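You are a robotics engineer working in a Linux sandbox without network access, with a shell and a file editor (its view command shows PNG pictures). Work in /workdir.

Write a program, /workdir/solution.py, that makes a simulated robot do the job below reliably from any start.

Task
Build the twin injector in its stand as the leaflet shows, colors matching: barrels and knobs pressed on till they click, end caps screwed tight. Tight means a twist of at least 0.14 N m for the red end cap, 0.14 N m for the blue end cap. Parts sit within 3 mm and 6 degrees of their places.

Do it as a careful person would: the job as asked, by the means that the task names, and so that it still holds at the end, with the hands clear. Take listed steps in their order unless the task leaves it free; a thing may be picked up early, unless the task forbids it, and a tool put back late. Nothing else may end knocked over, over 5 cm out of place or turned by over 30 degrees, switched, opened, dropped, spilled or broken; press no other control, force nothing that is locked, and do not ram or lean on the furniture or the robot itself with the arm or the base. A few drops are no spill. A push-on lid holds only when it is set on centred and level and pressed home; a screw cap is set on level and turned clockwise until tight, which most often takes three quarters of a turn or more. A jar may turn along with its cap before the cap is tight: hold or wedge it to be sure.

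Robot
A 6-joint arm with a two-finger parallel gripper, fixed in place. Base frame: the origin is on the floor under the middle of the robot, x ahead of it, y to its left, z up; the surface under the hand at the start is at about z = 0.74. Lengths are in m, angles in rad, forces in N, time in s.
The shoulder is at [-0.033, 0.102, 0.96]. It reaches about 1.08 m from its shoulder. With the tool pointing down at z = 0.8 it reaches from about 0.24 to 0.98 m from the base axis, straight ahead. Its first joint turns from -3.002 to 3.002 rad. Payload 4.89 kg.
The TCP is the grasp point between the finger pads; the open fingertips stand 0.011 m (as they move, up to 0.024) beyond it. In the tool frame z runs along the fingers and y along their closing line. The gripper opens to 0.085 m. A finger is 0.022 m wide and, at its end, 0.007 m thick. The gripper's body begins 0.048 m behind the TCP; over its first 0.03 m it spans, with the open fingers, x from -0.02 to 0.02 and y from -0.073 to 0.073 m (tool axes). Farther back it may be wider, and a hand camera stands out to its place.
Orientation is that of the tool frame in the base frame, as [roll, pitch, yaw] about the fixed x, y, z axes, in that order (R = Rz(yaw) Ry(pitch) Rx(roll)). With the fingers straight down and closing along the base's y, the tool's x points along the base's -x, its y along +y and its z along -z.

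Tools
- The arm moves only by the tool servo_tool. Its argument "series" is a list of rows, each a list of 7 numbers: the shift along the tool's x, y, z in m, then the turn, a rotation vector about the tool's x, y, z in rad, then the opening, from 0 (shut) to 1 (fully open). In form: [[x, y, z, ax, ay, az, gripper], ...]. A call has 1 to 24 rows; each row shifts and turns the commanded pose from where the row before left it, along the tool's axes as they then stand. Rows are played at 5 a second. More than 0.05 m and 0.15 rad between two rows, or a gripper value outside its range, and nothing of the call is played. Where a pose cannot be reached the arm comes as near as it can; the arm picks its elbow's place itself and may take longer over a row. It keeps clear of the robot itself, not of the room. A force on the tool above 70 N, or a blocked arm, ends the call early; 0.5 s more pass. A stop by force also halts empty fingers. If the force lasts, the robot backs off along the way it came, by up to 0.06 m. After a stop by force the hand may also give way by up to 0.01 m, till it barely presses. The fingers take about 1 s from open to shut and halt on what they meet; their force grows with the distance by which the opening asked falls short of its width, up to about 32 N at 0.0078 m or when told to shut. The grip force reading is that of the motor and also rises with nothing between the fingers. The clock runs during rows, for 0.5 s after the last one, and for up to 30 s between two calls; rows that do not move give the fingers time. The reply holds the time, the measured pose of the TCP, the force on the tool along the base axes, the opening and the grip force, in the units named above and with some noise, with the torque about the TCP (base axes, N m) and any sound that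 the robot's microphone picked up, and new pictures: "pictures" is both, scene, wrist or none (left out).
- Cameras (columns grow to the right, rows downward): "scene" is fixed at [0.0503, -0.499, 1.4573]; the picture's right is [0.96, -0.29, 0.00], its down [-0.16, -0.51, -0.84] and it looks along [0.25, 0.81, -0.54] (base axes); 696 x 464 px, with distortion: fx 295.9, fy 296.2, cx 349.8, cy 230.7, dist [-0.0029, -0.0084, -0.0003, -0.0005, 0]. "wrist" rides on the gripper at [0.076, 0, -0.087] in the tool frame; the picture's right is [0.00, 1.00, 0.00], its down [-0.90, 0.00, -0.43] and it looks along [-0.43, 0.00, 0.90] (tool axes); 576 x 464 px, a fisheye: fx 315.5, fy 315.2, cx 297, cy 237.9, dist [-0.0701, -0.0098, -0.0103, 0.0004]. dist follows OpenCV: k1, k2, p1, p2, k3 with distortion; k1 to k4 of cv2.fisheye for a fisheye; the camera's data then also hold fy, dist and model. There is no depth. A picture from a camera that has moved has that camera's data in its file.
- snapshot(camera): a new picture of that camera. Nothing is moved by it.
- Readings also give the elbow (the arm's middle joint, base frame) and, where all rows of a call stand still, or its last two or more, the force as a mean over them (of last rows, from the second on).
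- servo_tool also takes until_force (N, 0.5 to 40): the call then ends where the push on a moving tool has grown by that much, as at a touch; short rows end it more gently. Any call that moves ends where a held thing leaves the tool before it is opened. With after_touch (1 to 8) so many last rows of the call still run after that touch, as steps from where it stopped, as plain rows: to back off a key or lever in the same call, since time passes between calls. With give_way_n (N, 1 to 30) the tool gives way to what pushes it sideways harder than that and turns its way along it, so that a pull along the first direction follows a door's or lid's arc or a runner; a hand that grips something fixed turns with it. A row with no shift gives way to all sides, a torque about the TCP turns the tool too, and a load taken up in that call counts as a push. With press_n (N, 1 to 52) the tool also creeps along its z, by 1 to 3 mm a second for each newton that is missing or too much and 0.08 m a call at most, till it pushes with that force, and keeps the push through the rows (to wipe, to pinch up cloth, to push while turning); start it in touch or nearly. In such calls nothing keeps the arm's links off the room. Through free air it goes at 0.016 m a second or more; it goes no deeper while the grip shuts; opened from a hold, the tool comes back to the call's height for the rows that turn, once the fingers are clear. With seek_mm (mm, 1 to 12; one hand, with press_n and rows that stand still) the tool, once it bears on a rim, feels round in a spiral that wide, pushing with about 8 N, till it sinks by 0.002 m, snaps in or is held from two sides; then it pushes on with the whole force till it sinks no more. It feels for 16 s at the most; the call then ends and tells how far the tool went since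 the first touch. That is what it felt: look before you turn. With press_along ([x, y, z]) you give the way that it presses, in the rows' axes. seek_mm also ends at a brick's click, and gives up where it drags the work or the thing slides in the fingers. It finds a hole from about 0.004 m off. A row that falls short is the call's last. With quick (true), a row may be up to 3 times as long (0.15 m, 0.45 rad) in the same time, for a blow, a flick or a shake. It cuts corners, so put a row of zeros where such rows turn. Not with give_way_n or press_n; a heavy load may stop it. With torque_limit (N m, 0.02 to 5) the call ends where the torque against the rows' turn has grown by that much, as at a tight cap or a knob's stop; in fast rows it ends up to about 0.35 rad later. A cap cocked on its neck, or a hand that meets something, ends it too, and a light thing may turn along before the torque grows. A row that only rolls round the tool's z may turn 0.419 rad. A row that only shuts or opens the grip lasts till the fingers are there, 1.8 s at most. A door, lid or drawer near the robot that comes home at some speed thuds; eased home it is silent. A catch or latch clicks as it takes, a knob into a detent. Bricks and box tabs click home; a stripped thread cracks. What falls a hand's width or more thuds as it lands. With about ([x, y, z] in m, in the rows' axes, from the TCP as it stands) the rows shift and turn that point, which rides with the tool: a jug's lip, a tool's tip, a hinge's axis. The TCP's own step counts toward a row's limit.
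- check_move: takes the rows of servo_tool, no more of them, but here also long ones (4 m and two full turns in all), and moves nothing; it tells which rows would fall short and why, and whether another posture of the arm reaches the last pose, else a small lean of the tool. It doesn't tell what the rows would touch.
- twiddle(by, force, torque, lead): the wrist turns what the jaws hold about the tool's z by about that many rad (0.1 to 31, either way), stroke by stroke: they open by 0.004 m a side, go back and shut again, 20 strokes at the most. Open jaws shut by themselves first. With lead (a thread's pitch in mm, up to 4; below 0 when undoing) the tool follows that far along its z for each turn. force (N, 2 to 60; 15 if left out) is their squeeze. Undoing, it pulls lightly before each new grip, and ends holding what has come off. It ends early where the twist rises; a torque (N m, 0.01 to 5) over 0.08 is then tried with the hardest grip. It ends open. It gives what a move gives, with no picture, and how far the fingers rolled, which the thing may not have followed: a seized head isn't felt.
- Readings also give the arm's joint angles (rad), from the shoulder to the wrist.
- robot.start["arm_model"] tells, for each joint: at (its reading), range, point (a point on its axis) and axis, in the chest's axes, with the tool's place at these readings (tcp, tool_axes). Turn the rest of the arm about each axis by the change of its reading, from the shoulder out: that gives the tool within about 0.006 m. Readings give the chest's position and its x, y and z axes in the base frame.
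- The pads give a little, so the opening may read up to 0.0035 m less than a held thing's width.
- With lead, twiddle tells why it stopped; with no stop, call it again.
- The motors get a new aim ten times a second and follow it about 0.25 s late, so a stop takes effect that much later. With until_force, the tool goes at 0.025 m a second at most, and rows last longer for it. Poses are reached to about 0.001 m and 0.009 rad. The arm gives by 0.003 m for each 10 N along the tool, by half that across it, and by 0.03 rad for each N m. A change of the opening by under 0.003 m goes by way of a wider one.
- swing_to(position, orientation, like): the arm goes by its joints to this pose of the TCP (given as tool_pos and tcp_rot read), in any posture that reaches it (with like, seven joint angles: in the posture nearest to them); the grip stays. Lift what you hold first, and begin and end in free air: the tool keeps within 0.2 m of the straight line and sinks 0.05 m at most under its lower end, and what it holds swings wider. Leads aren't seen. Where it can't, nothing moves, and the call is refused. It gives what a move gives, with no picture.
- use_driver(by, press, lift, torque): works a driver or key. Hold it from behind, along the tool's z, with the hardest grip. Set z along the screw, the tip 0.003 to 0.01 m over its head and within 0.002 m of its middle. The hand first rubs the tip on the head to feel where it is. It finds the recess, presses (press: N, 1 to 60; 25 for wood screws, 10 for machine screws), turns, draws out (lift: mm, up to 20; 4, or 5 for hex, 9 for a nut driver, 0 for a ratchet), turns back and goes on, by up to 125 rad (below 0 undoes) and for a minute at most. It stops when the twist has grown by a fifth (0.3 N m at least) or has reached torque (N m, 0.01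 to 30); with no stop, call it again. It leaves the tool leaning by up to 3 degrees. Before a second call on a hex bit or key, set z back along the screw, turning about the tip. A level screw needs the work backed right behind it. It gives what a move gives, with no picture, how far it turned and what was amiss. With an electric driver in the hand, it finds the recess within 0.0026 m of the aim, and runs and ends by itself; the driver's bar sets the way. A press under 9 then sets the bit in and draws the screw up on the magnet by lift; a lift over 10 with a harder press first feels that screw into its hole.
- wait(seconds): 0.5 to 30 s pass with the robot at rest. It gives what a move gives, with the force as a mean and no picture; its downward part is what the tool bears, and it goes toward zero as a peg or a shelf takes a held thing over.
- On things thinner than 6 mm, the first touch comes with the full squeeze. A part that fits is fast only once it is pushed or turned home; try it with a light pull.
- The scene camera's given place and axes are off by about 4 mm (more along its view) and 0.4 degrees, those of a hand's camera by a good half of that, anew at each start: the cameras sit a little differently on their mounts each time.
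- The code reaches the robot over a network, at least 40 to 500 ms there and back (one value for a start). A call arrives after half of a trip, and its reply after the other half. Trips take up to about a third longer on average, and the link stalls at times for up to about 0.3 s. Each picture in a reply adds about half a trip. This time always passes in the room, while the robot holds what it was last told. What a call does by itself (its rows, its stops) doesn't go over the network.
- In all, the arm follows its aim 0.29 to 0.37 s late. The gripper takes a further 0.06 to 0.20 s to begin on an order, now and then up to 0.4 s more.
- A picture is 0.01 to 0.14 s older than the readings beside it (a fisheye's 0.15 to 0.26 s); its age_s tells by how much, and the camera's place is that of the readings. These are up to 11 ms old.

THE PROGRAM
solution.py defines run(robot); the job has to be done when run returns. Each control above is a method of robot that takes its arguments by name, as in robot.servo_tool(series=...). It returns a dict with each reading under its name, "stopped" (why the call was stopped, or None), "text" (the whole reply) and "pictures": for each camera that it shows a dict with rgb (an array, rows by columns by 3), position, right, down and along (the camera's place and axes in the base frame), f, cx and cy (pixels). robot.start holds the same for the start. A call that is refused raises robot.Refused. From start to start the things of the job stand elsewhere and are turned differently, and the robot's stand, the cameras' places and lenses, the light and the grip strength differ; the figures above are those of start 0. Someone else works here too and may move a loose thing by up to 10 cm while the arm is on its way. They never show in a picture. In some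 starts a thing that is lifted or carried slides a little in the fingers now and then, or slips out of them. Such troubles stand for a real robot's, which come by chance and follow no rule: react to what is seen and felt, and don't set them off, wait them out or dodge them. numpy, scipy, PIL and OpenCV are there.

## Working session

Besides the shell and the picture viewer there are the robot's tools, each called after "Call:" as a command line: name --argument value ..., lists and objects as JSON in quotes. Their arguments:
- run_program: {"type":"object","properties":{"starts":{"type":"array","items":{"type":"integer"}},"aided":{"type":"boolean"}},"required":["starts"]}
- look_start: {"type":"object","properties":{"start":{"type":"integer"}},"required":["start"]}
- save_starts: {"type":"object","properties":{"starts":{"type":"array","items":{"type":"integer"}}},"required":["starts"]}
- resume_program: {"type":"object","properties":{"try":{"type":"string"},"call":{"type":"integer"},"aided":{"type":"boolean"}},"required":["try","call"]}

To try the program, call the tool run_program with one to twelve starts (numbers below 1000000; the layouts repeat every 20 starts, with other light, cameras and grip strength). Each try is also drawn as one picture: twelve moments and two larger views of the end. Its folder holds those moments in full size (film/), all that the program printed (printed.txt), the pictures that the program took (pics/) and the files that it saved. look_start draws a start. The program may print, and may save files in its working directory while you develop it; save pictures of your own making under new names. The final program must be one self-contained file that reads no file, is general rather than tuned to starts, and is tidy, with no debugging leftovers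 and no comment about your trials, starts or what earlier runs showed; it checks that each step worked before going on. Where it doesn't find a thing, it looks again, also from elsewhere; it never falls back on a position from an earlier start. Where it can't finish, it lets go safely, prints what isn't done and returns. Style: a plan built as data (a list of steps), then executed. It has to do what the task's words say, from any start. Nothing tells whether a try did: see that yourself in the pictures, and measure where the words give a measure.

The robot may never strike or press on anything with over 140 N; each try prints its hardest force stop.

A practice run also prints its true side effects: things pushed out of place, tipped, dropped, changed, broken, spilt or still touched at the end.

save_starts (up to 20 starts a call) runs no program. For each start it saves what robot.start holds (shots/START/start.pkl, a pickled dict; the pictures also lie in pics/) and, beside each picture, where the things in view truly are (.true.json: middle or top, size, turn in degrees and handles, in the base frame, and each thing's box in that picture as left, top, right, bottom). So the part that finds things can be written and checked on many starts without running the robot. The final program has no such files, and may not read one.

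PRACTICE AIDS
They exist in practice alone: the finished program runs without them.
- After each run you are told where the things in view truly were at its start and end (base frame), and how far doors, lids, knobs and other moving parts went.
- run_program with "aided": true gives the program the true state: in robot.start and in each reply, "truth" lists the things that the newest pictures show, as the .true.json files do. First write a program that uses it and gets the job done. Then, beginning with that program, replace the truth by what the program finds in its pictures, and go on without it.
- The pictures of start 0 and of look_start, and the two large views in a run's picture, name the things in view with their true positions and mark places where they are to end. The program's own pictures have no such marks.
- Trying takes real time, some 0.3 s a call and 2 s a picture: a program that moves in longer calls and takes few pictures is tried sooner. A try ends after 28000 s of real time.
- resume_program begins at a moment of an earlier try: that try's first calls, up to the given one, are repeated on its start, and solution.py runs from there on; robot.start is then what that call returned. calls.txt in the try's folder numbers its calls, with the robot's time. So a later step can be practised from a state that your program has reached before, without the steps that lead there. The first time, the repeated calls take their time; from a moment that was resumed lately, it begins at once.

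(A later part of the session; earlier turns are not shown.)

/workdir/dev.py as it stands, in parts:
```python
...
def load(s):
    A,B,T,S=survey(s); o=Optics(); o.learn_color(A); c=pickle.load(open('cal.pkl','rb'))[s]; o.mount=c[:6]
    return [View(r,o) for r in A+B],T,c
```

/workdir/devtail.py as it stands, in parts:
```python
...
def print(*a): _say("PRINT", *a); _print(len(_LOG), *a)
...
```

```bash
cd /workdir; cat src/60_plan.py src/70_scene.py; cat devtail.py dev.py mk.py
```

```text
# ---------------------------------------------------------------- choosing holds and ways

MOST_LEAN = np.radians(53)
LEAST_GAP = 1.5 * MM


@dataclass(eq=False)
class Hold:
    """A way to hold a part: the tool's pose in the part's frame."""
    grip: Grip
    tool: np.ndarray
    cost: float


@dataclass
class Stance:
    """The hand at a part: the part's pose, the fingers' opening, and how far the hand rises to be clear of it."""
    part: np.ndarray
    opening: float
    rise: float
    cost: float


@dataclass
class Transfer:
    thing: Thing
    hold: Hold
    source: Stance
    target: Stance
    cost: float


@lru_cache(maxsize=None)
def holds(kind):
    found = []
    for rank, grip in enumerate(kind.grips):
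        depths = sorted({grip.depth, min(grip.depth, 8), 4, 1})
        for yaw, pitch, depth in itertools.product((0,) if kind.round else (0, np.pi),
                                                   np.radians(np.arange(-180, 180, 7.5)), depths):
            R = rot((grip.across - 1) * np.pi / 2 * X) @ hand_axes(yaw, pitch)
            tool = pose(np.array(grip.point) * MM + R[:, 2] * (depth * MM - fingertip(grip.width * MM)), R)
            cost = 0.2 * rank + 0.8 * (1 - depth / grip.depth) + 2.5 * min(abs(pitch), 0.4) + 0.1 * (pitch < 0)
            found.append(Hold(grip, tool, cost))
    return sorted(found, key=lambda hold: hold.cost)


def spun(T, count):
    """The same place, turned in even steps about the part's own axis."""
    return [T @ pose(R=rot(2 * np.pi * i / count * Z)) for i in range(count)]


def spins(thing):
    """The poses that a thing may be taken to have; a round one lying has its y level in the first."""
    if not thing.kind.round:
        return [thing.pose]
    level = heading(thing.pose[2, :2]) if slant(thing.pose) % np.pi > 0.1 else 0.0
    return spun(thing.pose @ pose(R=rot(level * Z)), 36)


class Space:
    """What the arm must keep clear of."""

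    def __init__(self, chain, things):
        clouds = [thing.skin for thing in things]
        for thing in things:
            if thing.kind.name == "leaflet":
                behind = pose(thing.pose[:3, 3], rot(heading(thing.pose[:3, 0]) * Z)) @ pose(0.22 * Y)
                clouds.append(apply(behind, WALL.skin))
        self.chain, self.trees = chain, [cKDTree(cloud) for cloud in clouds]

    def gaps(self, T, q, opening, load=None):
        """How near the arm, the hand and what it holds come to each thing."""
        centres, radii = self.chain.links(q)
        bodies = [(hand(opening), T)] + ([(load.shape, T @ load.pose)] if load else [])
        gaps = [FAR]
        for tree in self.trees:
            gaps.append(min(FAR, (tree.query(centres, distance_upper_bound=0.07 + FAR)[0] - radii).min()))
            for shape, where in bodies:
                corners = apply(where, shape.corners)
                if outside(*np.maximum(tree.mins - corners.max(0), corners.min(0) - tree.maxes)) < FAR:
                    gaps[-1] = min(gaps[-1], shape.gap(where, tree.data))
        return np.array(gaps)

    def stance(self, shape, hold, parts, top=0.0, most_lean=MOST_LEAN):
        """The best of the part's poses to hold it at, if any will do. top: a height to rise clear of."""
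        width = hold.grip.width * MM
        parts = np.array(parts)
        tools = parts @ hold.tool
        lean = np.arccos(np.clip(-tools[:, 2, 2], -1, 1))
        low = (tools[:, 2, :3] @ hand(width).corners.T).min(1) + tools[:, 2, 3]
        good = (lean < most_lean) & (low > BENCH + LEAST_GAP)
        if not good.any() or hand(width + 8 * MM).gap(hold.tool, shape.skin) < 2 * MM:
            return None
        parts, tools, lean, low = parts[good], tools[good], lean[good], low[good]
        rises = np.array([max(45 * MM, shape.highest(part) + 28 * MM - z, top + 22 * MM - min(z, shape.lowest(part)))
                          for part, z in zip(parts, low)])
        q, reached = self.chain.solve([*tools, *(shifted(T, rise * Z) for T, rise in zip(tools, rises))])
        q, reached = q.reshape(2, -1, 6), reached.reshape(2, -1).all(0)
        costs = 0.5 * lean + 2 * lean ** 4 + 0.06 * np.abs(q[0, :, 5]) + 1.5 * soft(q[:, :, 2].min(0), 0.45, 0.2)
        best = None
        for i in sorted(np.flatnonzero(reached), key=lambda i: costs[i]):
            for spare, extra in ((16 * MM, 0.0), (8 * MM, 0.3)):
                if best and costs[i] + extra >= best.cost:
                    break
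                gaps = np.minimum(self.gaps(tools[i], q[0, i], width + spare),
                                  self.gaps(shifted(tools[i], rises[i] * Z), q[1, i], width + spare))
                cost = costs[i] + extra + (soft(gaps, 25 * MM, 0) ** 2 + 2 * soft(gaps, 6 * MM, 0)).sum()
                if gaps.min() > LEAST_GAP and not (best and best.cost <= cost):
                    best = Stance(parts[i], width + spare, rises[i], cost)
                if gaps.min() > 12 * MM:
                    break
        return best

    def transfer(self, thing, targets, top=0.0, most_lean=MOST_LEAN):
        """The best way to take a thing and set it at one of the targets, if there is one."""
        best, least, sources = None, np.inf, spins(thing)
        for hold in holds(thing.kind):
            if best and hold.cost + least > best.cost:
                break
            if (np.array(targets)[:, 2, :3] @ hold.tool[:3, 2]).min() > -np.cos(most_lean):
                continue
            source = self.stance(thing.shape, hold, sources)
            target = source and self.stance(thing.shape, hold, targets, top, most_lean)
            if target:
                cost, least = hold.cost + source.cost + target.cost, min(least, 0.7 * (source.cost + target.cost))
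                if not best or cost < best.cost:
                    best = Transfer(thing, hold, source, target, cost)
        return best

    def lifted(self, T, height, opening, load):
        """T raised till all of the hand and its load are that high, and drawn in till the arm reaches it."""
        low = min([hand(opening).lowest(T)] + ([load.shape.lowest(T @ load.pose)] if load else []))
        inward = -rot(self.chain.bearing(T[:3, 3]) * Z)[:, 0]
        options = [shifted(T, max(0.0, height - low) * Z + d * inward) for d in np.arange(0, 0.4, 0.015)]
        reached = self.chain.solve(options)[1]
        return options[reached.argmax()]

    def route(self, start, goal, opening, load):
        """Three legs of poses: up, across by the joints, and down, no higher than they need to be."""
        best, best_margin = None, -np.inf
        near = np.linalg.norm(goal[:2, 3] - start[:2, 3]) < 0.08
        ends = [self.gaps(T, self.chain.solve([T])[0][0], opening, load) for T in (start, goal)]
        for height in [0.0] * int(near) + [0.185, 0.225, 0.265, 0.305, 0.345, 0.385]:
            a, b = (self.lifted(T, BENCH + height, opening, load) for T in (start, goal))
            q = self.chain.solve([a, b])[0]
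            dense = self.chain.forward(np.linspace(*q, 41))
            rate = max(np.linalg.norm(np.diff(dense[:, :3, 3], axis=0), axis=1).max() / 0.042,
                       np.linalg.norm(rotvec(dense[1:, :3, :3] @ dense[:-1, :3, :3].swapaxes(1, 2)), axis=1).max() / 0.135)
            across = list(self.chain.forward(span(*q, 40 * rate))[1:-1]) + [b]
            legs = [between(start, a, 0.04), across, between(b, goal, 0.04)]
            margin = np.inf
            for leg, allowed in zip(legs, (ends[0], np.minimum(*ends) if height == 0 else FAR, ends[1])):
                for T, angles in zip(leg, self.chain.solve(leg)[0]):
                    margin = min(margin, (self.gaps(T, angles, opening, load) - np.minimum(0.7 * allowed, 30 * MM)).min())
            if margin > best_margin:
                best, best_margin = legs, margin
            if margin >= 0:
                break
        if best_margin < -15 * MM:
            raise Trouble("there is no clear way for the arm")
        return best


# ---------------------------------------------------------------- knowing the bench

SURVEY = ([(0.48, 1.06, -0.15, bearing) for bearing in (-45, -15, 15, 45, 70)]
          + [(0.68, 1.08, 0.2, bearing) for bearing in (58, 32, 6, -20, -45)])
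ROUND_ABOUT = [(-1.2, 0.15, 0.34), (0.0, -0.45, 0.30), (1.2, 0.15, 0.34)]
SEEN = 0.3


class Scene:
    """The things on the bench, the part in the hand (load, with its pose in the tool frame) and the looks at them."""

    def __init__(self, robot):
        self.arm, self.chain, self.optics = Arm(robot), Chain(robot.start), Optics()
        self.things, self.load, self.room = [], None, np.zeros((0, 3))
        self.wanted = [kind for kind in KINDS.values() for _ in range(kind.count)]

    def named(self, name):
        return [thing for thing in self.things if thing.kind.name == name]

    def besides(self, thing):
        return [other for other in self.things if other is not thing]

    def space(self, without=None):
        return Space(self.chain, self.besides(without))

    def lose(self, thing):
        self.things = self.besides(thing)
        self.wanted.append(thing.kind)

    def travel(self, T, opening=None, **options):
        """Takes the hand to T by a clear way; the fingers take the opening once they are up."""
        opening = self.arm.opening if opening is None else opening
        width = self.load.width if self.load else max(opening, self.arm.opening)
        up, across, down = self.space().route(self.arm.aim, T, round(width, 3), self.load)
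        self.arm.follow(up)
        self.arm.opening = opening
        self.arm.follow(across + [across[-1]] + down, **options)

    def look(self, T=None, opening=None):
        """A view from T, or from where the hand is."""
        if T is None:
            self.arm.follow([], still=2, pictures="wrist")
        else:
            self.travel(T, opening, still=2, pictures="wrist")
        return View(self.arm.reply, self.optics)

    def tour(self, poses):
        """Readings with a picture from those of the poses that the hand can get to, or from above them."""
        replies = []
        for T in poses:
            space, width = self.space(), round(self.load.width if self.load else OPEN, 3)
            options = [space.lifted(T, BENCH + height, width, self.load) for height in (0.19, 0.24, 0.29, 0.34)]
            clear = [T for T, q in zip(options, self.chain.solve(options)[0])
                     if space.gaps(T, q, width, self.load).min() > 25 * MM]
            if clear:
                self.travel(clear[0], None if self.load else OPEN, still=2, pictures="wrist")
                replies.append(self.arm.reply)
        return replies

    def over_bench(self):
        base = self.chain.points[0] * [1, 1, 0]
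        poses = [pose(base + rot(np.radians(bearing) * Z) @ [radius, 0, z], hand_axes(np.radians(bearing), lean))
                 for radius, z, lean, bearing in SURVEY]
        return self.tour(poses)

    def round_about(self, point):
        view, poses = View(self.arm.robot.start, self.optics), []
        camera = inv(view.tool) @ view.given
        for yaw, lean, distance in ROUND_ABOUT:
            R = hand_axes(self.chain.bearing(point) + yaw, lean)
            poses.append(pose(point - R @ apply(camera, distance * Z), R))
        return self.tour(poses)

    def views(self, replies):
        return [View(reply, self.optics).past(self.load) for reply in replies]

    def survey(self):
        """Looks over the whole bench, measures the camera's mount, and finds the things."""
        replies = self.over_bench()
        self.optics.learn_color(replies)
        views = self.views(replies)
        volume = Volume(views, (0.55, 0.05), 0.85)
        self.discover(volume, views, ("leaflet", "stand"))
        inland = ndimage.distance_transform_edt(volume.bench) * CELL > 0.09
        self.room = volume.grid[::5, ::5][(inland & ndimage.binary_erosion(volume.bare, iterations=12))[::5, ::5]]
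        if not self.named("stand"):
            raise Trouble("the stand is not in sight")
        middle = self.named("stand")[0].middle
        views += self.views(self.round_about(middle))
        self.optics.mount = calibrate(views, middle)[:6]
        for view in views:
            view.mount(self.optics.mount)
        self.check(self.things, views)
        self.discover(volume, views)

    def check(self, things, views):
        """Corrects the places of those things that the views show well, and gives up those that are gone."""
        for thing in things:
            if any(view.sees(thing.skin).mean() > 0.7 and np.linalg.norm(view.eye - thing.middle) < 0.6 for view in views):
                result = locate(thing.kind, thing.pose, views, self.besides(thing))
                note("check", thing.kind.name, result, thing.pose)
                if result.support > SEEN:
                    thing.pose = result.pose
                elif result.count > 30:
                    self.lose(thing)

    def discover(self, volume, views, names=tuple(KINDS)):
        for name in names:
            kinds = [kind for kind in self.wanted if kind.name == name]
            for thing in search(kinds[0], len(kinds), volume, views, self.things) if kinds else []:
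                self.things.append(thing)
                self.wanted.remove(thing.kind)
                note("found", name, thing.pose)

    def seek(self, near=None):
        """Looks for what is missing: round a place first, if one is given, then over the whole bench."""
        missing = len(self.wanted)
        if near is not None:
            views = self.views(self.round_about(near))
            self.check([t for t in self.things if np.linalg.norm(t.middle - near) < 0.25], views)
            self.discover(Volume(views, near, 0.3), views)
        if near is None or len(self.wanted) >= missing:
            views = self.views(self.over_bench())
            self.check(self.things, views)
            self.discover(Volume(views, (0.55, 0.05), 0.85), views)

    def free_spots(self, thing, count=3):
        """Places on the bench with room all round, near the thing and easy to reach."""
        obstacles = cKDTree(np.concatenate([other.skin[:, :2] for other in self.besides(thing)]))
        room = obstacles.query(self.room[:, :2])[0]
        costs = (0.5 * np.linalg.norm(self.room - thing.middle, axis=1) + 8 * np.maximum(0.15 - room, 0)
                 + 40 * (self.chain.radius(self.room) - 0.6) ** 2)
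        costs[room < 0.085] = np.inf
        spots = []
        while len(spots) < count and np.isfinite(costs).any():
            spots.append(self.room[costs.argmin()].astype(float))
            costs[np.linalg.norm(self.room - spots[-1], axis=1) < 0.12] = np.inf
        return spots


# ---- development only
import pickle, time, traceback, json
np.set_printoptions(precision=1, suppress=True, linewidth=200)
_LOG, _OUT = [], []
def _say(*a):
    _OUT.append(f"[{len(_LOG)}] " + " ".join(str(x) for x in a))
def _p(T): return f"{T[:3,3]*1e3} t{np.degrees(slant(T)):.1f} y{np.degrees(heading(T[:3,0])):.1f}"
def _d(A, B):
    D = inv(B) @ A
    return f"d{(A[:3,3]-B[:3,3])*1e3} r{rotvec(A[:3,:3]@B[:3,:3].T)*1e3}"
def note(tag, *a):
    if isinstance(tag, Kind): return _say("  cand", tag.name, f"{a[0]:.2f} s{a[1].support:.2f} n{a[1].count}", _p(a[1].pose))
    if tag in ("check", "target", "load", "built"): return _say(tag, a[0], f"s{a[1].support:.2f} n{a[1].count}", _d(a[1].pose, a[2]))
    if tag == "stand": return _say(tag, f"s{a[0].support:.2f} n{a[0].count}", _d(a[0].pose, a[1]), _p(a[0].pose))
    if tag == "found": return _say(tag, a[0], _p(a[1]))
    if tag == "transfer":
        t = a[2]
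        return _say("== transfer", a[0], "final" if a[1] else "BENCH", t.hold.grip.point, f"h{t.hold.cost:.1f} c{t.cost:.1f}", "from", _p(t.source.part @ t.hold.tool), "to", _p(t.target.part @ t.hold.tool), round(t.source.opening*1e3), round(t.target.opening*1e3))
    _say(tag, *[np.round(x, 2) if isinstance(x, (float, list)) else x for x in a])
def _slim(r):
    r = dict(r); r.pop("text", None)
    if r.get("pictures"):
        r["pictures"] = {k: {**p, "rgb": cv2.imencode(".png", p["rgb"])[1].tobytes()} for k, p in r["pictures"].items() if k == "wrist"}
    return r
class _Spy:
    def __init__(s, robot): s.robot, s.start, s.Refused = robot, robot.start, robot.Refused
    def servo_tool(s, **kw):
        r = s.robot.servo_tool(**kw); _LOG.append((kw, _slim(r)))
        o = {k: v for k, v in kw.items() if k not in ("series", "pictures", "press_along")}
        if o or r["stopped"] or "heard" in r or any(k.startswith("out of") for k in r):
            _say("     call", len(kw["series"]), o, np.array(r["tool_pos"])*1e3, "F", np.array(r["force"]), "Mz", r["moment"][2], "w", r["width"], (r["stopped"] or "")[:60], r.get("heard", ""), [v for k, v in r.items() if k.startswith("out of")] or "")
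        return r
_run, _print = run, print
def print(*a): _say("PRINT", *a); _print(len(_LOG), *a)
def run(robot):
    t = time.process_time()
    try: _run(_Spy(robot))
    except Exception:
        _say(traceback.format_exc()); _print(traceback.format_exc()[-700:])
    finally:
        _print("calls", len(_LOG), "cpu", round(time.process_time() - t), "grip", max([r["grip_force"] for _, r in _LOG] + [0]))
        pickle.dump((_slim(robot.start), _LOG), open("log.pkl", "wb")); open("notes.txt", "w").write("\n".join(_OUT))
import glob,pickle,numpy as np,time,sys
from PIL import Image,ImageDraw
from data import survey
np.set_printoptions(precision=2,suppress=True,linewidth=200)
for _f in sorted(glob.glob('/workdir/src/[0-9]*.py')): exec(compile(open(_f).read(),_f,'exec'),globals())
def overlay(view,items,centre=None,half=70,scale=3,label='',mask=False):
    if centre is None: centre=view.project(apply(items[0][1],items[0][0].middle))
    x0,y0=int(centre[0]-half),int(centre[1]-half)
    rgb=view.rgb.copy()
    if mask: rgb[(view.clear-cv2.erode(view.clear,np.ones((3,3),np.uint8)))>0]=(0,255,255)
    im=Image.fromarray(rgb).crop((x0,y0,x0+2*half,y0+2*half)).resize((int(2*half*scale),)*2,Image.BICUBIC);d=ImageDraw.Draw(im)
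    for sh,T in items:
        t=Trace(sh,T,view,2,())
        for k,u in enumerate(t.uv):
            ok=(t.merit[k]*(np.abs(t.exact[k])<1)).max()>0.15
            x,y=(u[0]-x0+.5)*scale-.5,(u[1]-y0+.5)*scale-.5
            d.rectangle([x-.5,y-.5,x+.5,y+.5],fill=(0,255,0) if ok else (255,0,255))
    d.text((2,2),label,fill=(255,255,255))
    return im
def stack(ims,out='v/a.png',W=1700):
    x=y=h=0;pos=[]
    for im in ims:
        if x+im.width>W: x=0;y+=h;h=0
        pos.append((x,y));x+=im.width+2;h=max(h,im.height+2)
    O=Image.new('RGB',(W,y+h))
    for im,p in zip(ims,pos): O.paste(im,p)
    O.save(out)
NAMES={'injector stand':STAND,'blending block':BLOCK,'plunger':PLUNGER,'gold yoke':YOKE,'red barrel':BARRELS['red'],'blue barrel':BARRELS['blue'],'red end cap':CAPS['red'],'blue end cap':CAPS['blue'],'push-on knob':KNOB}
def tpose(x):
    return pose([x['centre'][0],x['centre'][1],x['foot_top_z'][0]],rot(np.radians(x['yaw'])*Z))
def load(s):
    A,B,T,S=survey(s); o=Optics(); o.learn_color(A); c=pickle.load(open('cal.pkl','rb'))[s]; o.mount=c[:6]
    return [View(r,o) for r in A+B],T,c
import glob,sys,re
src=''.join(open(f).read() for f in sorted(glob.glob('/workdir/src/[0-9]*.py')))
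if len(sys.argv)>1 and sys.argv[1]=='final':
    src=''.join(l for l in src.splitlines(True) if 'note(' not in l)
else:
    if len(sys.argv)>1: src+='\n\n'+open(sys.argv[1]).read()
    src+=open('/workdir/devtail.py').read()
compile(src,'solution.py','exec'); open('/workdir/solution.py','w').write(src); print(len(src.splitlines()),'lines')
```

```bash
cd /workdir; ls runs/018_start11; head -c 9000 runs/018_start11/notes.txt
```

```text
calls.txt
film
film.png
log.pkl
notes.txt
pics
printed.txt
solution.py
[20]   cand leaflet 0.94 s0.71 n1109 [669.5 335.3 746.5] t30.2 y-45.7
[20] found leaflet [669.5 335.3 746.5] t30.2 y-45.7
[20]   cand stand 1.05 s0.70 n1214 [646.8 222.8 743.2] t0.9 y-55.0
[20] found stand [646.8 222.8 743.2] t0.9 y-55.0
[27] check leaflet s0.86 n1455 d[ 1.5  3.2 -0.8] r[-0.9 -2.2  0.1]
[27] check stand s0.92 n1610 d[ 2.2  2.3 -4.1] r[ -3.9 -13.7   5.6]
[27]   cand board 0.87 s0.80 n1303 [361.  318.1 739.4] t0.0 y-45.0
[27]   cand board 0.73 s0.12 n1312 [384.8 323.4 740. ] t0.0 y72.0
[27]   cand board 0.69 s0.13 n1281 [367.4 343.2 739.9] t0.0 y-163.2
[27]   cand board 0.65 s0.13 n1258 [373.7 354.  739.9] t0.0 y-77.8
[27]   cand board 0.64 s0.35 n1287 [360.4 303.8 739.8] t0.0 y-135.0
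[27]   cand board 0.63 s0.23 n1221 [347.  317.1 739.9] t0.0 y45.0
[27] found board [361.  318.1 739.4] t0.0 y-45.0
[27]   cand block 0.81 s0.69 n1341 [440.4 102.  739.4] t0.0 y156.2
[27]   cand block 0.72 s0.69 n1344 [440.3 102.5 738.8] t0.7 y156.2
[27]   cand block 0.71 s0.70 n1340 [440.5 102.4 738.8] t0.7 y156.2
[27] found block [440.4 102.  739.4] t0.0 y156.2
[27]   cand red barrel 0.82 s0.81 n523 [514.7 358.9 739.8] t0.0 y-0.0
[27]   cand red barrel 0.71 s0.57 n316 [513.8 359.9 859.1] t180.0 y-180.0
[27] found red barrel [514.7 358.9 739.8] t0.0 y-0.0
[27]   cand blue barrel 0.80 s0.76 n668 [482.8 196.3 739.6] t0.0 y-0.0
[27]   cand blue barrel 0.67 s0.57 n458 [482.8 196.3 859.1] t180.0 y180.0
[27]   cand blue barrel 0.60 s0.75 n671 [482.8 196.3 739.6] t0.0 y-0.0
[27] found blue barrel [482.8 196.3 739.6] t0.0 y-0.0
[27]   cand red cap 0.97 s0.82 n253 [607.1 -18.2 739.9] t0.0 y-0.2
[27]   cand red cap 0.89 s0.80 n205 [607.6 -18.3 757.7] t180.0 y-180.0
[27]   cand red cap 0.72 s0.31 n272 [605.9 -30.  763. ] t90.0 y166.2
[27] found red cap [607.1 -18.2 739.9] t0.0 y-0.2
[27]   cand blue cap 0.89 s0.98 n259 [847.5 -30.9 739.9] t0.0 y-0.1
[27]   cand blue cap 0.79 s0.95 n220 [847.9 -31.1 757.7] t180.0 y-179.5
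[27] found blue cap [847.5 -30.9 739.9] t0.0 y-0.1
[27]   cand yoke 0.81 s0.78 n459 [715.6 -28.3 739.8] t0.0 y13.0
[27]   cand yoke 0.79 s0.78 n459 [715.6 -28.3 739.8] t0.0 y-167.0
[27]   cand yoke 0.73 s0.45 n415 [713.7 -18.9 751.7] t90.0 y12.2
[27]   cand yoke 0.67 s0.45 n415 [716.3 -31.  751.7] t90.0 y-167.8
[27] found yoke [715.6 -28.3 739.8] t0.0 y13.0
[27]   cand plunger 0.78 s0.95 n613 [ 612.9 -147.3  739.9] t0.0 y-0.0
[27]   cand plunger 0.78 s0.92 n547 [ 842.5 -198.8  740. ] t0.0 y-0.0
[27] found plunger [ 612.9 -147.3  739.9] t0.0 y-0.0
[27] found plunger [ 842.5 -198.8  740. ] t0.0 y-0.0
[27]   cand knob 0.78 s0.67 n449 [630.5  59.5 739.9] t0.0 y-0.2
[27]   cand knob 0.63 s0.41 n283 [635.5  70.8 753.3] t90.0 y127.4
[27]   cand knob 0.63 s0.36 n345 [632.6  49.5 753.4] t90.0 y-35.3
[27]   cand knob 0.63 s0.50 n287 [619.3  61.2 753.4] t90.0 y161.7
[27]   cand knob 0.61 s0.40 n311 [640.7  59.2 753.4] t90.0 y26.5
[27]   cand knob 0.77 s0.82 n363 [745.5 129.8 739.9] t0.0 y-0.3
[27]   cand knob 0.64 s0.45 n274 [741.9 140.9 753.4] t90.0 y-94.5
[27]   cand knob 0.61 s0.61 n235 [734.4 130.6 753.4] t90.0 y172.0
[27]   cand knob 0.60 s0.45 n367 [754.9 133.3 753.4] t90.0 y177.2
[27]   cand knob 0.60 s0.51 n293 [746.6 119.1 753.4] t90.0 y97.9
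[27] found knob [630.5  59.5 739.9] t0.0 y-0.2
[27] found knob [745.5 129.8 739.9] t0.0 y-0.3
[27] == transfer block final (0, 0, 34) h0.0 c0.2 from [440.4 102.  779.9] t180.0 y156.2 to [649.2 225.3 799.6] t179.8 y-54.7 59 59
[29] check blue barrel s0.85 n195 d[-0.1 -0.1 -0.1] r[ 0.  -0.1  0.2]
[29] target block s0.89 n370 d[ 0.1  0.3 -0. ] r[-0.  -0.  -0.1]
[31] check blue barrel s0.81 n276 d[ 0.   0.4 -0.2] r[-0.1 -0.2 -0. ]
[31] target block s0.88 n568 d[-0.1  0.4 -0. ] r[ 0.   0.1 -0.3]
[33]      call 15 {'until_force': 6} [440.7 102.  781.7] F [0.  0.3 0.4] Mz 0.02 w 0.0591   
[37] load block s0.65 n452 d[-0.   0.5 -0.2] r[0.1 4.  2. ]
[40] load block s0.67 n454 d[-0.1  0.   0.2] r[-0.2  6.5  0.9]
[40] stand s0.97 n262 d[ 0.1  0.3 -0. ] r[ 0.   0.  -1.7] [649.1 225.4 739.1] t0.2 y-54.8
[44]      call 5 {'until_force': 4} [649.1 225.1 800.3] F [ 0.6 -0.9 -3.7] Mz 0.02 w 0.0441   
[45]      call 8 {'press_n': 5.0} [649.2 225.2 800. ] F [-1.4 -0.6  4.1] Mz 0.02 w 0.0441   
[45] sink 0.27
[49] built block s0.88 n533 d[-0.1 -0.1  0.1] r[-0.3 -0.4 -2.8]
[49] stand s0.91 n990 d[-0.1 -0.  -0. ] r[ 0.1 -0.3 -0.5] [649.  225.4 739.1] t0.2 y-54.8
[49] == transfer red barrel final (0, 0, 91) h0.0 c0.0 from [514.7 358.9 840.2] t180.0 y-160.0 to [628.6 255.2 893.4] t179.8 y-164.8 54 54
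[51] check blue barrel s0.85 n228 d[ 0.2  0.6 -0.1] r[-0.  -0.2  0.3]
[51] target red barrel s0.92 n189 d[-0.8  0.2 -0.1] r[ 0.  -0.2  0. ]
[53]      call 18 {'until_force': 6} [514.5 359.4 841.7] F [-0.3  0.5 -0.1] Mz 0.02 w 0.0545   
[57] load red barrel s0.85 n203 d[-1.1  0.   0.5] r[  0.5 -17.4   0. ]
[59] load red barrel s0.77 n202 d[-0.4  0.4  0.8] r[ 0.1  0.  -0. ]
[59] stand s0.90 n632 d[-0.2  0.1 -0. ] r[0.1 0.  2.1] [648.8 225.5 739.1] t0.2 y-54.7
[62]      call 4 {'until_force': 4} [628.4 255.2 902.2] F [-0.2  0.  -4. ] Mz -0.01 w 0.0376 stopped in row 4: the force on the tool changed by as much a  
[63]      call 8 {'press_n': 5.0} [628.7 255.6 899.8] F [-0.5  0.5  4.1] Mz 0.0 w 0.0376   
[65]      call 8 {'press_n': 5.0} [628.7 255.6 899.6] F [-0.7  0.3  5.1] Mz 0.01 w 0.0376   
[65] sink 6.61
[68] load red barrel s0.73 n206 d[-0.7  0.3  1. ] r[ 0.5 -2.3 -0. ]
[68] stand s0.51 n627 d[ 0.3 -0.1  0. ] r[-0.   0.   1.1] [649.2 225.4 739.1] t0.2 y-54.7
[70]      call 4 {'until_force': 4} [628.6 255.2 909.5] F [-0.1  0.4 -1.8] Mz -0.01 w 0.0376 stopped in row 3: the force on the tool changed by as much a  
[71]      call 8 {'press_n': 5.0} [628.8 255.2 909.5] F [-0.1 -0.2  0. ] Mz -0.03 w 0.0376   
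[72]      call 4 {'until_force': 4} [628.8 255.2 909.4] F [ 0.8 -0.3 -1.7] Mz -0.01 w 0.0376 stopped in row 2: the force on the tool changed by as much a  
[73]      call 8 {'press_n': 5.0} [628.9 255.2 909.4] F [ 0.2 -0.2 -0.2] Mz -0.02 w 0.0376   
[73] sink 16.41
[76] load red barrel s0.57 n206 d[ 3.5 -0.6 -0.3] r[ 2.  14.4 -0. ]
[76] stand s0.56 n614 d[ 0.  -0.1  0. ] r[-0.   0.  -0.1] [649.2 225.4 739.1] t0.2 y-54.7
[79]      call 4 {'until_force': 4} [633.  256.9 909.5] F [ 0.7  0.6 -2.1] Mz -0.01 w 0.0376 stopped in row 2: the force on the tool changed by as much a  
[80]      call 8 {'press_n': 5.0} [633.  256.8 909.6] F [-1.   1.3  0.3] Mz -0.01 w 0.0376   
[80] sink 16.82
[83] load red barrel s0.52 n207 d[ 5.  -0.3 -0.9] r[ 1.  52.  -0.1]
[83] stand s0.49 n616 d[ 0.1 -0.1  0. ] r[-0.   0.   0.3] [649.3 225.3 739.1] t0.2 y-54.6
[88]      call 4 {'until_force': 4} [629.  257.6 910.6] F [ 0.4 -2.1 -1.4] Mz 0.02 w 0.0376 stopped in row 2: the force on the tool changed by as much a  
[89]      call 8 {'press_n': 5.0} [628.9 257.5 910.3] F [-0.1 -4.8 -0.1] Mz 0.06 w 0.0376   
[89] sink 18.07
[92] load red barrel s0.73 n202 d[-0.4  1.   0.9] r[-0.8 26.2  0.1]
[92] stand s0.66 n698 d[-0.3  0.4  0. ] r[-0.  -0.  -0.1] [649.  225.7 739.1] t0.2 y-54.6
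[99]      call 4 {'until_force': 4} [626.9 258.2 910.3] F [ 1.2 -2.6  0.4] Mz -0.02 w 0.0372 stopped in row 2: the force on the tool changed by as much a  
[100]      call 8 {'press_n': 5.0} [626.9 258.1 910.3] F [ 0.5 -8.1  0.7] Mz -0.05 w 0.0372   
[100] sink 17.21
[103] load red barrel s0.72 n198 d[ 0. -0. -0.] r[ 1.   5.6 -0.1]
[103] stand s0.64 n694 d[ 0.2 -0.1  0. ] r[-0.1  0.1 -0.7] [649.2 225.6 739.1] t0.2 y-54.7
[106]      call 4 {'until_force': 4} [628.8 254.  906.6] F [1.7 1.6 0. ] Mz 0.03 w 0.0372 stopped in row 4: the force on the tool changed by as much a  
[107]      call 8 {'press_n': 5.0} [628.4 253.5 906.6] F [-0.4  1.4  2.2] Mz -0.03 w 0.0372   
[109]      call 3 {'until_force': 4} [628.4 253.3 906.5] F [ 0.2  1.1 -0.1] Mz -0.04 w 0.0372 stopped in row 2: the force on the tool changed by as much a  
[110]      call 8 {'press_n': 5.0} [628.6 253.5 906.3] F [0.3 0.8 4. ] Mz 0.02 w 0.0372   
[110] sink 13.19
[111] PRINT red barrel: the red barrel does not go in
[115] load red barrel s0.86 n201 d[ 1.3 -0.1  0.4] r[ 0.6 28.6 -0.1]
[117]      call 8 {'until_force': 3} [239.4 558.6 839.3] F [0.7 0.6 0.7] Mz 0.0 w 0.0372 stopped in row 8: the force on the tool changed by as much a  
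[120] check red barrel s0.86 n225 d[-0.5 -0.7 -0. ] r[-0.2 -0.1 -6.4]
[120] == transfer red barrel final (0, 0, 91) h0.0 c0.0 from [239.9 560.2 839.1] t179.8 y-120.4 to [628.7 255.4 893.4] t179.8 y-164.7 54 54
[122] target red barrel s0.93 n189 d[-0.  -0.2  0. ] r[-0.1 -0.  -4.1]
[124]      call 18 {'until_force': 6} [240.3 560.6 840.9] F [-0.1 -1.2  0.8] Mz -0.03 w 0.0541   
[131] load red barrel s0.85 n204 d[-0.3  0.5 -0.4] r[ -1.  -14.4  -0. ]
[133] load red barrel s0.79 n201 d[ 0.1  0.6 -1.1] r[ -1.8 -17.6  -0. ]
[133] stand s0.61 n637 d[-0.1 -0.   0. ] r[0.  0.  0.6] [649.1 225.6 739.1] t0.2 y-54.7
[138]      call 4 {'until_force': 4} [630.2 255.7 909.4] F [ 0.4 -1.2 -0.2] Mz 0.04 w 0.0379 stopped in row 2: the force on the tool changed by as much a  
[139]      call 8 {'press_n'
```

```bash
cd /workdir; cat > lg.py <<'E'
import pickle,sys,numpy as np,cv2
np.set_printoptions(precision=1,suppress=True,linewidth=220)
def getlog(run):
    st,L=pickle.load(open(f'/workdir/runs/{run}/log.pkl','rb'))
    return st,L
def full(r):
    r=dict(r)
    if r.get('pictures'):
        r['pictures']={k:{**p,'rgb':cv2.imdecode(np.frombuffer(p['rgb'],np.uint8),-1)} for k,p in r['pictures'].items()}
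    return r
if __name__=='__main__':
    st,L=getlog(sys.argv[1])
    for i in range(int(sys.argv[2]),int(sys.argv[3])+1):
        kw,r=L[i-1]
        o={k:v for k,v in kw.items() if k not in('series','pictures','press_along')}
        print(i,len(kw['series']),o or '',np.array(r['tool_pos'])*1e3,'F',np.array(r['force']),'mF',r.get('mean force',''),'M',r['moment'],'w',r['width'],'g',r['grip_force'],(r['stopped'] or '')[:50],r.get('heard',''),'PIC' if r.get('pictures') else '',f"t{r['time_s']}")
E
python3 lg.py 018_start11 53 81; grep -n "PRINT" runs/018_start11/notes.txt; cat runs/018_start11/printed.txt | tail -20
```

```text
53 18 {'until_force': 6} [514.5 359.4 841.7] F [-0.3  0.5 -0.1] mF  M [0.01, -0.02, 0.02] w 0.0545 g 0.0    t155.4
54 3  [514.4 359.  839.6] F [-0.3  0.4  0.2] mF [-0.13, -0.04, 0.07] M [-0.02, -0.01, 0.0] w 0.0545 g 0.1    t156.8
55 1  [514.4 359.  839.7] F [-0.3 -0.4  0.5] mF  M [0.0, 0.01, 0.02] w 0.0545 g 0.1    t157.8
56 2  [514.4 359.  839.7] F [-0.2  0.8  1. ] mF [-0.08, 0.11, 0.05] M [0.0, -0.01, -0.01] w 0.0376 g 41.7    t159.6
57 7  [513.3 360.1 909.6] F [-0.5  0.6 -1.1] mF [-0.13, 0.37, -0.64] M [0.02, 0.04, 0.0] w 0.0376 g 41.8   PIC t161.9
58 3  [ 513.7  360.6 1024.9] F [ 0.1  0.2 -0.8] mF  M [-0.02, 0.0, 0.0] w 0.0376 g 41.7    t163.7
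59 10  [628.9 255.7 930.4] F [ 0.3  0.1 -0.8] mF [0.35, -0.16, -1.59] M [-0.01, 0.02, 0.0] w 0.0376 g 42.0   PIC t166.5
60 3  [629.2 255.6 909.9] F [-0.8  0.3 -0.7] mF [0.08, 0.03, -1.24] M [-0.01, 0.0, -0.02] w 0.0376 g 41.8    t168.5
61 1  [629.2 255.6 910. ] F [-0.5 -0.3 -1.8] mF  M [0.0, 0.01, -0.01] w 0.0376 g 41.3    t169.5
62 4 {'until_force': 4} [628.4 255.2 902.2] F [-0.2  0.  -4. ] mF  M [0.01, -0.04, -0.01] w 0.0376 g 41.7 stopped in row 4: the force on the tool changed by   t171.1
63 8 {'press_n': 5.0} [628.7 255.6 899.8] F [-0.5  0.5  4.1] mF [-1.02, 0.04, 2.86] M [-0.01, 0.09, 0.0] w 0.0376 g 41.6    t173.5
64 1  [628.7 255.6 899.8] F [-1.4 -0.5  0.1] mF  M [0.01, 0.05, 0.01] w 0.0376 g 41.7    t174.6
65 8 {'press_n': 5.0} [628.7 255.6 899.6] F [-0.7  0.3  5.1] mF [-0.64, 0.08, 3.61] M [0.0, 0.04, 0.01] w 0.0376 g 41.5    t177.0
66 4  [628.2 255.7 929.9] F [ 0.1  0.2 -4.2] mF  M [0.09, 0.08, -0.01] w 0.0376 g 42.1    t178.6
67 1  [628.5 255.9 929.6] F [-0.5  0.2 -3.9] mF [-0.11, -0.15, -4.82] M [0.09, 0.09, 0.04] w 0.0376 g 42.1    t179.7
68 5  [628.6 256.2 931. ] F [ 0.8  0.3 -4.5] mF [-0.04, -0.14, -4.86] M [0.11, 0.04, -0.05] w 0.0376 g 41.9   PIC t181.6
69 3  [628.7 255.4 912.1] F [1.1 1.3 2.9] mF [0.67, 0.27, 1.18] M [0.1, -0.1, 0.04] w 0.0376 g 42.0    t183.3
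70 4 {'until_force': 4} [628.6 255.2 909.5] F [-0.1  0.4 -1.8] mF  M [0.07, -0.05, -0.01] w 0.0376 g 41.9 stopped in row 3: the force on the tool changed by   t184.7
71 8 {'press_n': 5.0} [628.8 255.2 909.5] F [-0.1 -0.2  0. ] mF [-0.16, -0.25, -0.08] M [0.01, 0.03, -0.03] w 0.0376 g 41.6    t187.1
72 4 {'until_force': 4} [628.8 255.2 909.4] F [ 0.8 -0.3 -1.7] mF  M [0.01, -0.08, -0.01] w 0.0376 g 42.2 stopped in row 2: the force on the tool changed by   t188.2
73 8 {'press_n': 5.0} [628.9 255.2 909.4] F [ 0.2 -0.2 -0.2] mF [0.04, -0.03, 0.16] M [0.04, 0.02, -0.02] w 0.0376 g 41.8    t190.7
74 3  [628.6 255.5 930.3] F [ 0.3 -0.2 -5.5] mF  M [0.08, 0.06, 0.02] w 0.0376 g 42.3    t192.1
75 1  [628.8 255.5 930.2] F [ 0.5  0.8 -5.2] mF [-0.09, 0.11, -4.72] M [0.11, 0.06, -0.01] w 0.0376 g 41.7    t193.2
76 5  [628.8 255.5 930.3] F [ 0.4  0.4 -4.7] mF [0.12, -0.05, -4.8] M [0.12, 0.09, 0.01] w 0.0376 g 41.8   PIC t195.1
77 3  [631.8 256.2 909.6] F [-2.9  1.8 -0.3] mF [-1.82, 1.48, -0.64] M [0.19, 0.19, -0.01] w 0.0376 g 41.4    t196.9
78 1  [632.3 256.7 909.8] F [-2.1  0.4  0.2] mF  M [0.1, 0.15, -0.01] w 0.0376 g 41.7    t197.9
79 4 {'until_force': 4} [633.  256.9 909.5] F [ 0.7  0.6 -2.1] mF  M [0.04, 0.01, -0.01] w 0.0376 g 42.0 stopped in row 2: the force on the tool changed by   t199.1
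80 8 {'press_n': 5.0} [633.  256.8 909.6] F [-1.   1.3  0.3] mF [-0.65, 0.86, -0.27] M [0.13, -0.04, -0.01] w 0.0376 g 42.1    t201.5
81 3  [633.2 256.8 930.3] F [-1.2 -0.2 -4.7] mF  M [0.03, 0.02, 0.0] w 0.0376 g 41.7    t203.1
107:[111] PRINT red barrel: the red barrel does not go in
147:[190] PRINT red barrel: the red barrel does not go in
185:[255] PRINT red barrel: the red barrel does not go in
229:[337] PRINT red barrel: the red barrel does not go in
275:[416] PRINT red barrel: the red barrel does not go in
315:[481] PRINT red barrel: the red barrel does not go in
357:[553] PRINT red barrel: the red barrel does not go in
399:[630] PRINT red barrel: the red barrel does not go in
443:[710] PRINT red barrel: the red barrel does not go in
487:[779] PRINT red barrel: the red barrel does not go in
491:[789] PRINT Not done: red barrel, blue barrel, plunger on the red side, plunger on the blue side, red cap, blue cap, yoke, knob on the red side, knob on the blue side
111 red barrel: the red barrel does not go in
190 red barrel: the red barrel does not go in
255 red barrel: the red barrel does not go in
337 red barrel: the red barrel does not go in
416 red barrel: the red barrel does not go in
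481 red barrel: the red barrel does not go in
553 red barrel: the red barrel does not go in
630 red barrel: the red barrel does not go in
710 red barrel: the red barrel does not go in
779 red barrel: the red barrel does not go in
789 Not done: red barrel, blue barrel, plunger on the red side, plunger on the blue side, red cap, blue cap, yoke, knob on the red side, knob on the blue side
calls 789 cpu 82 grip 42.7
```

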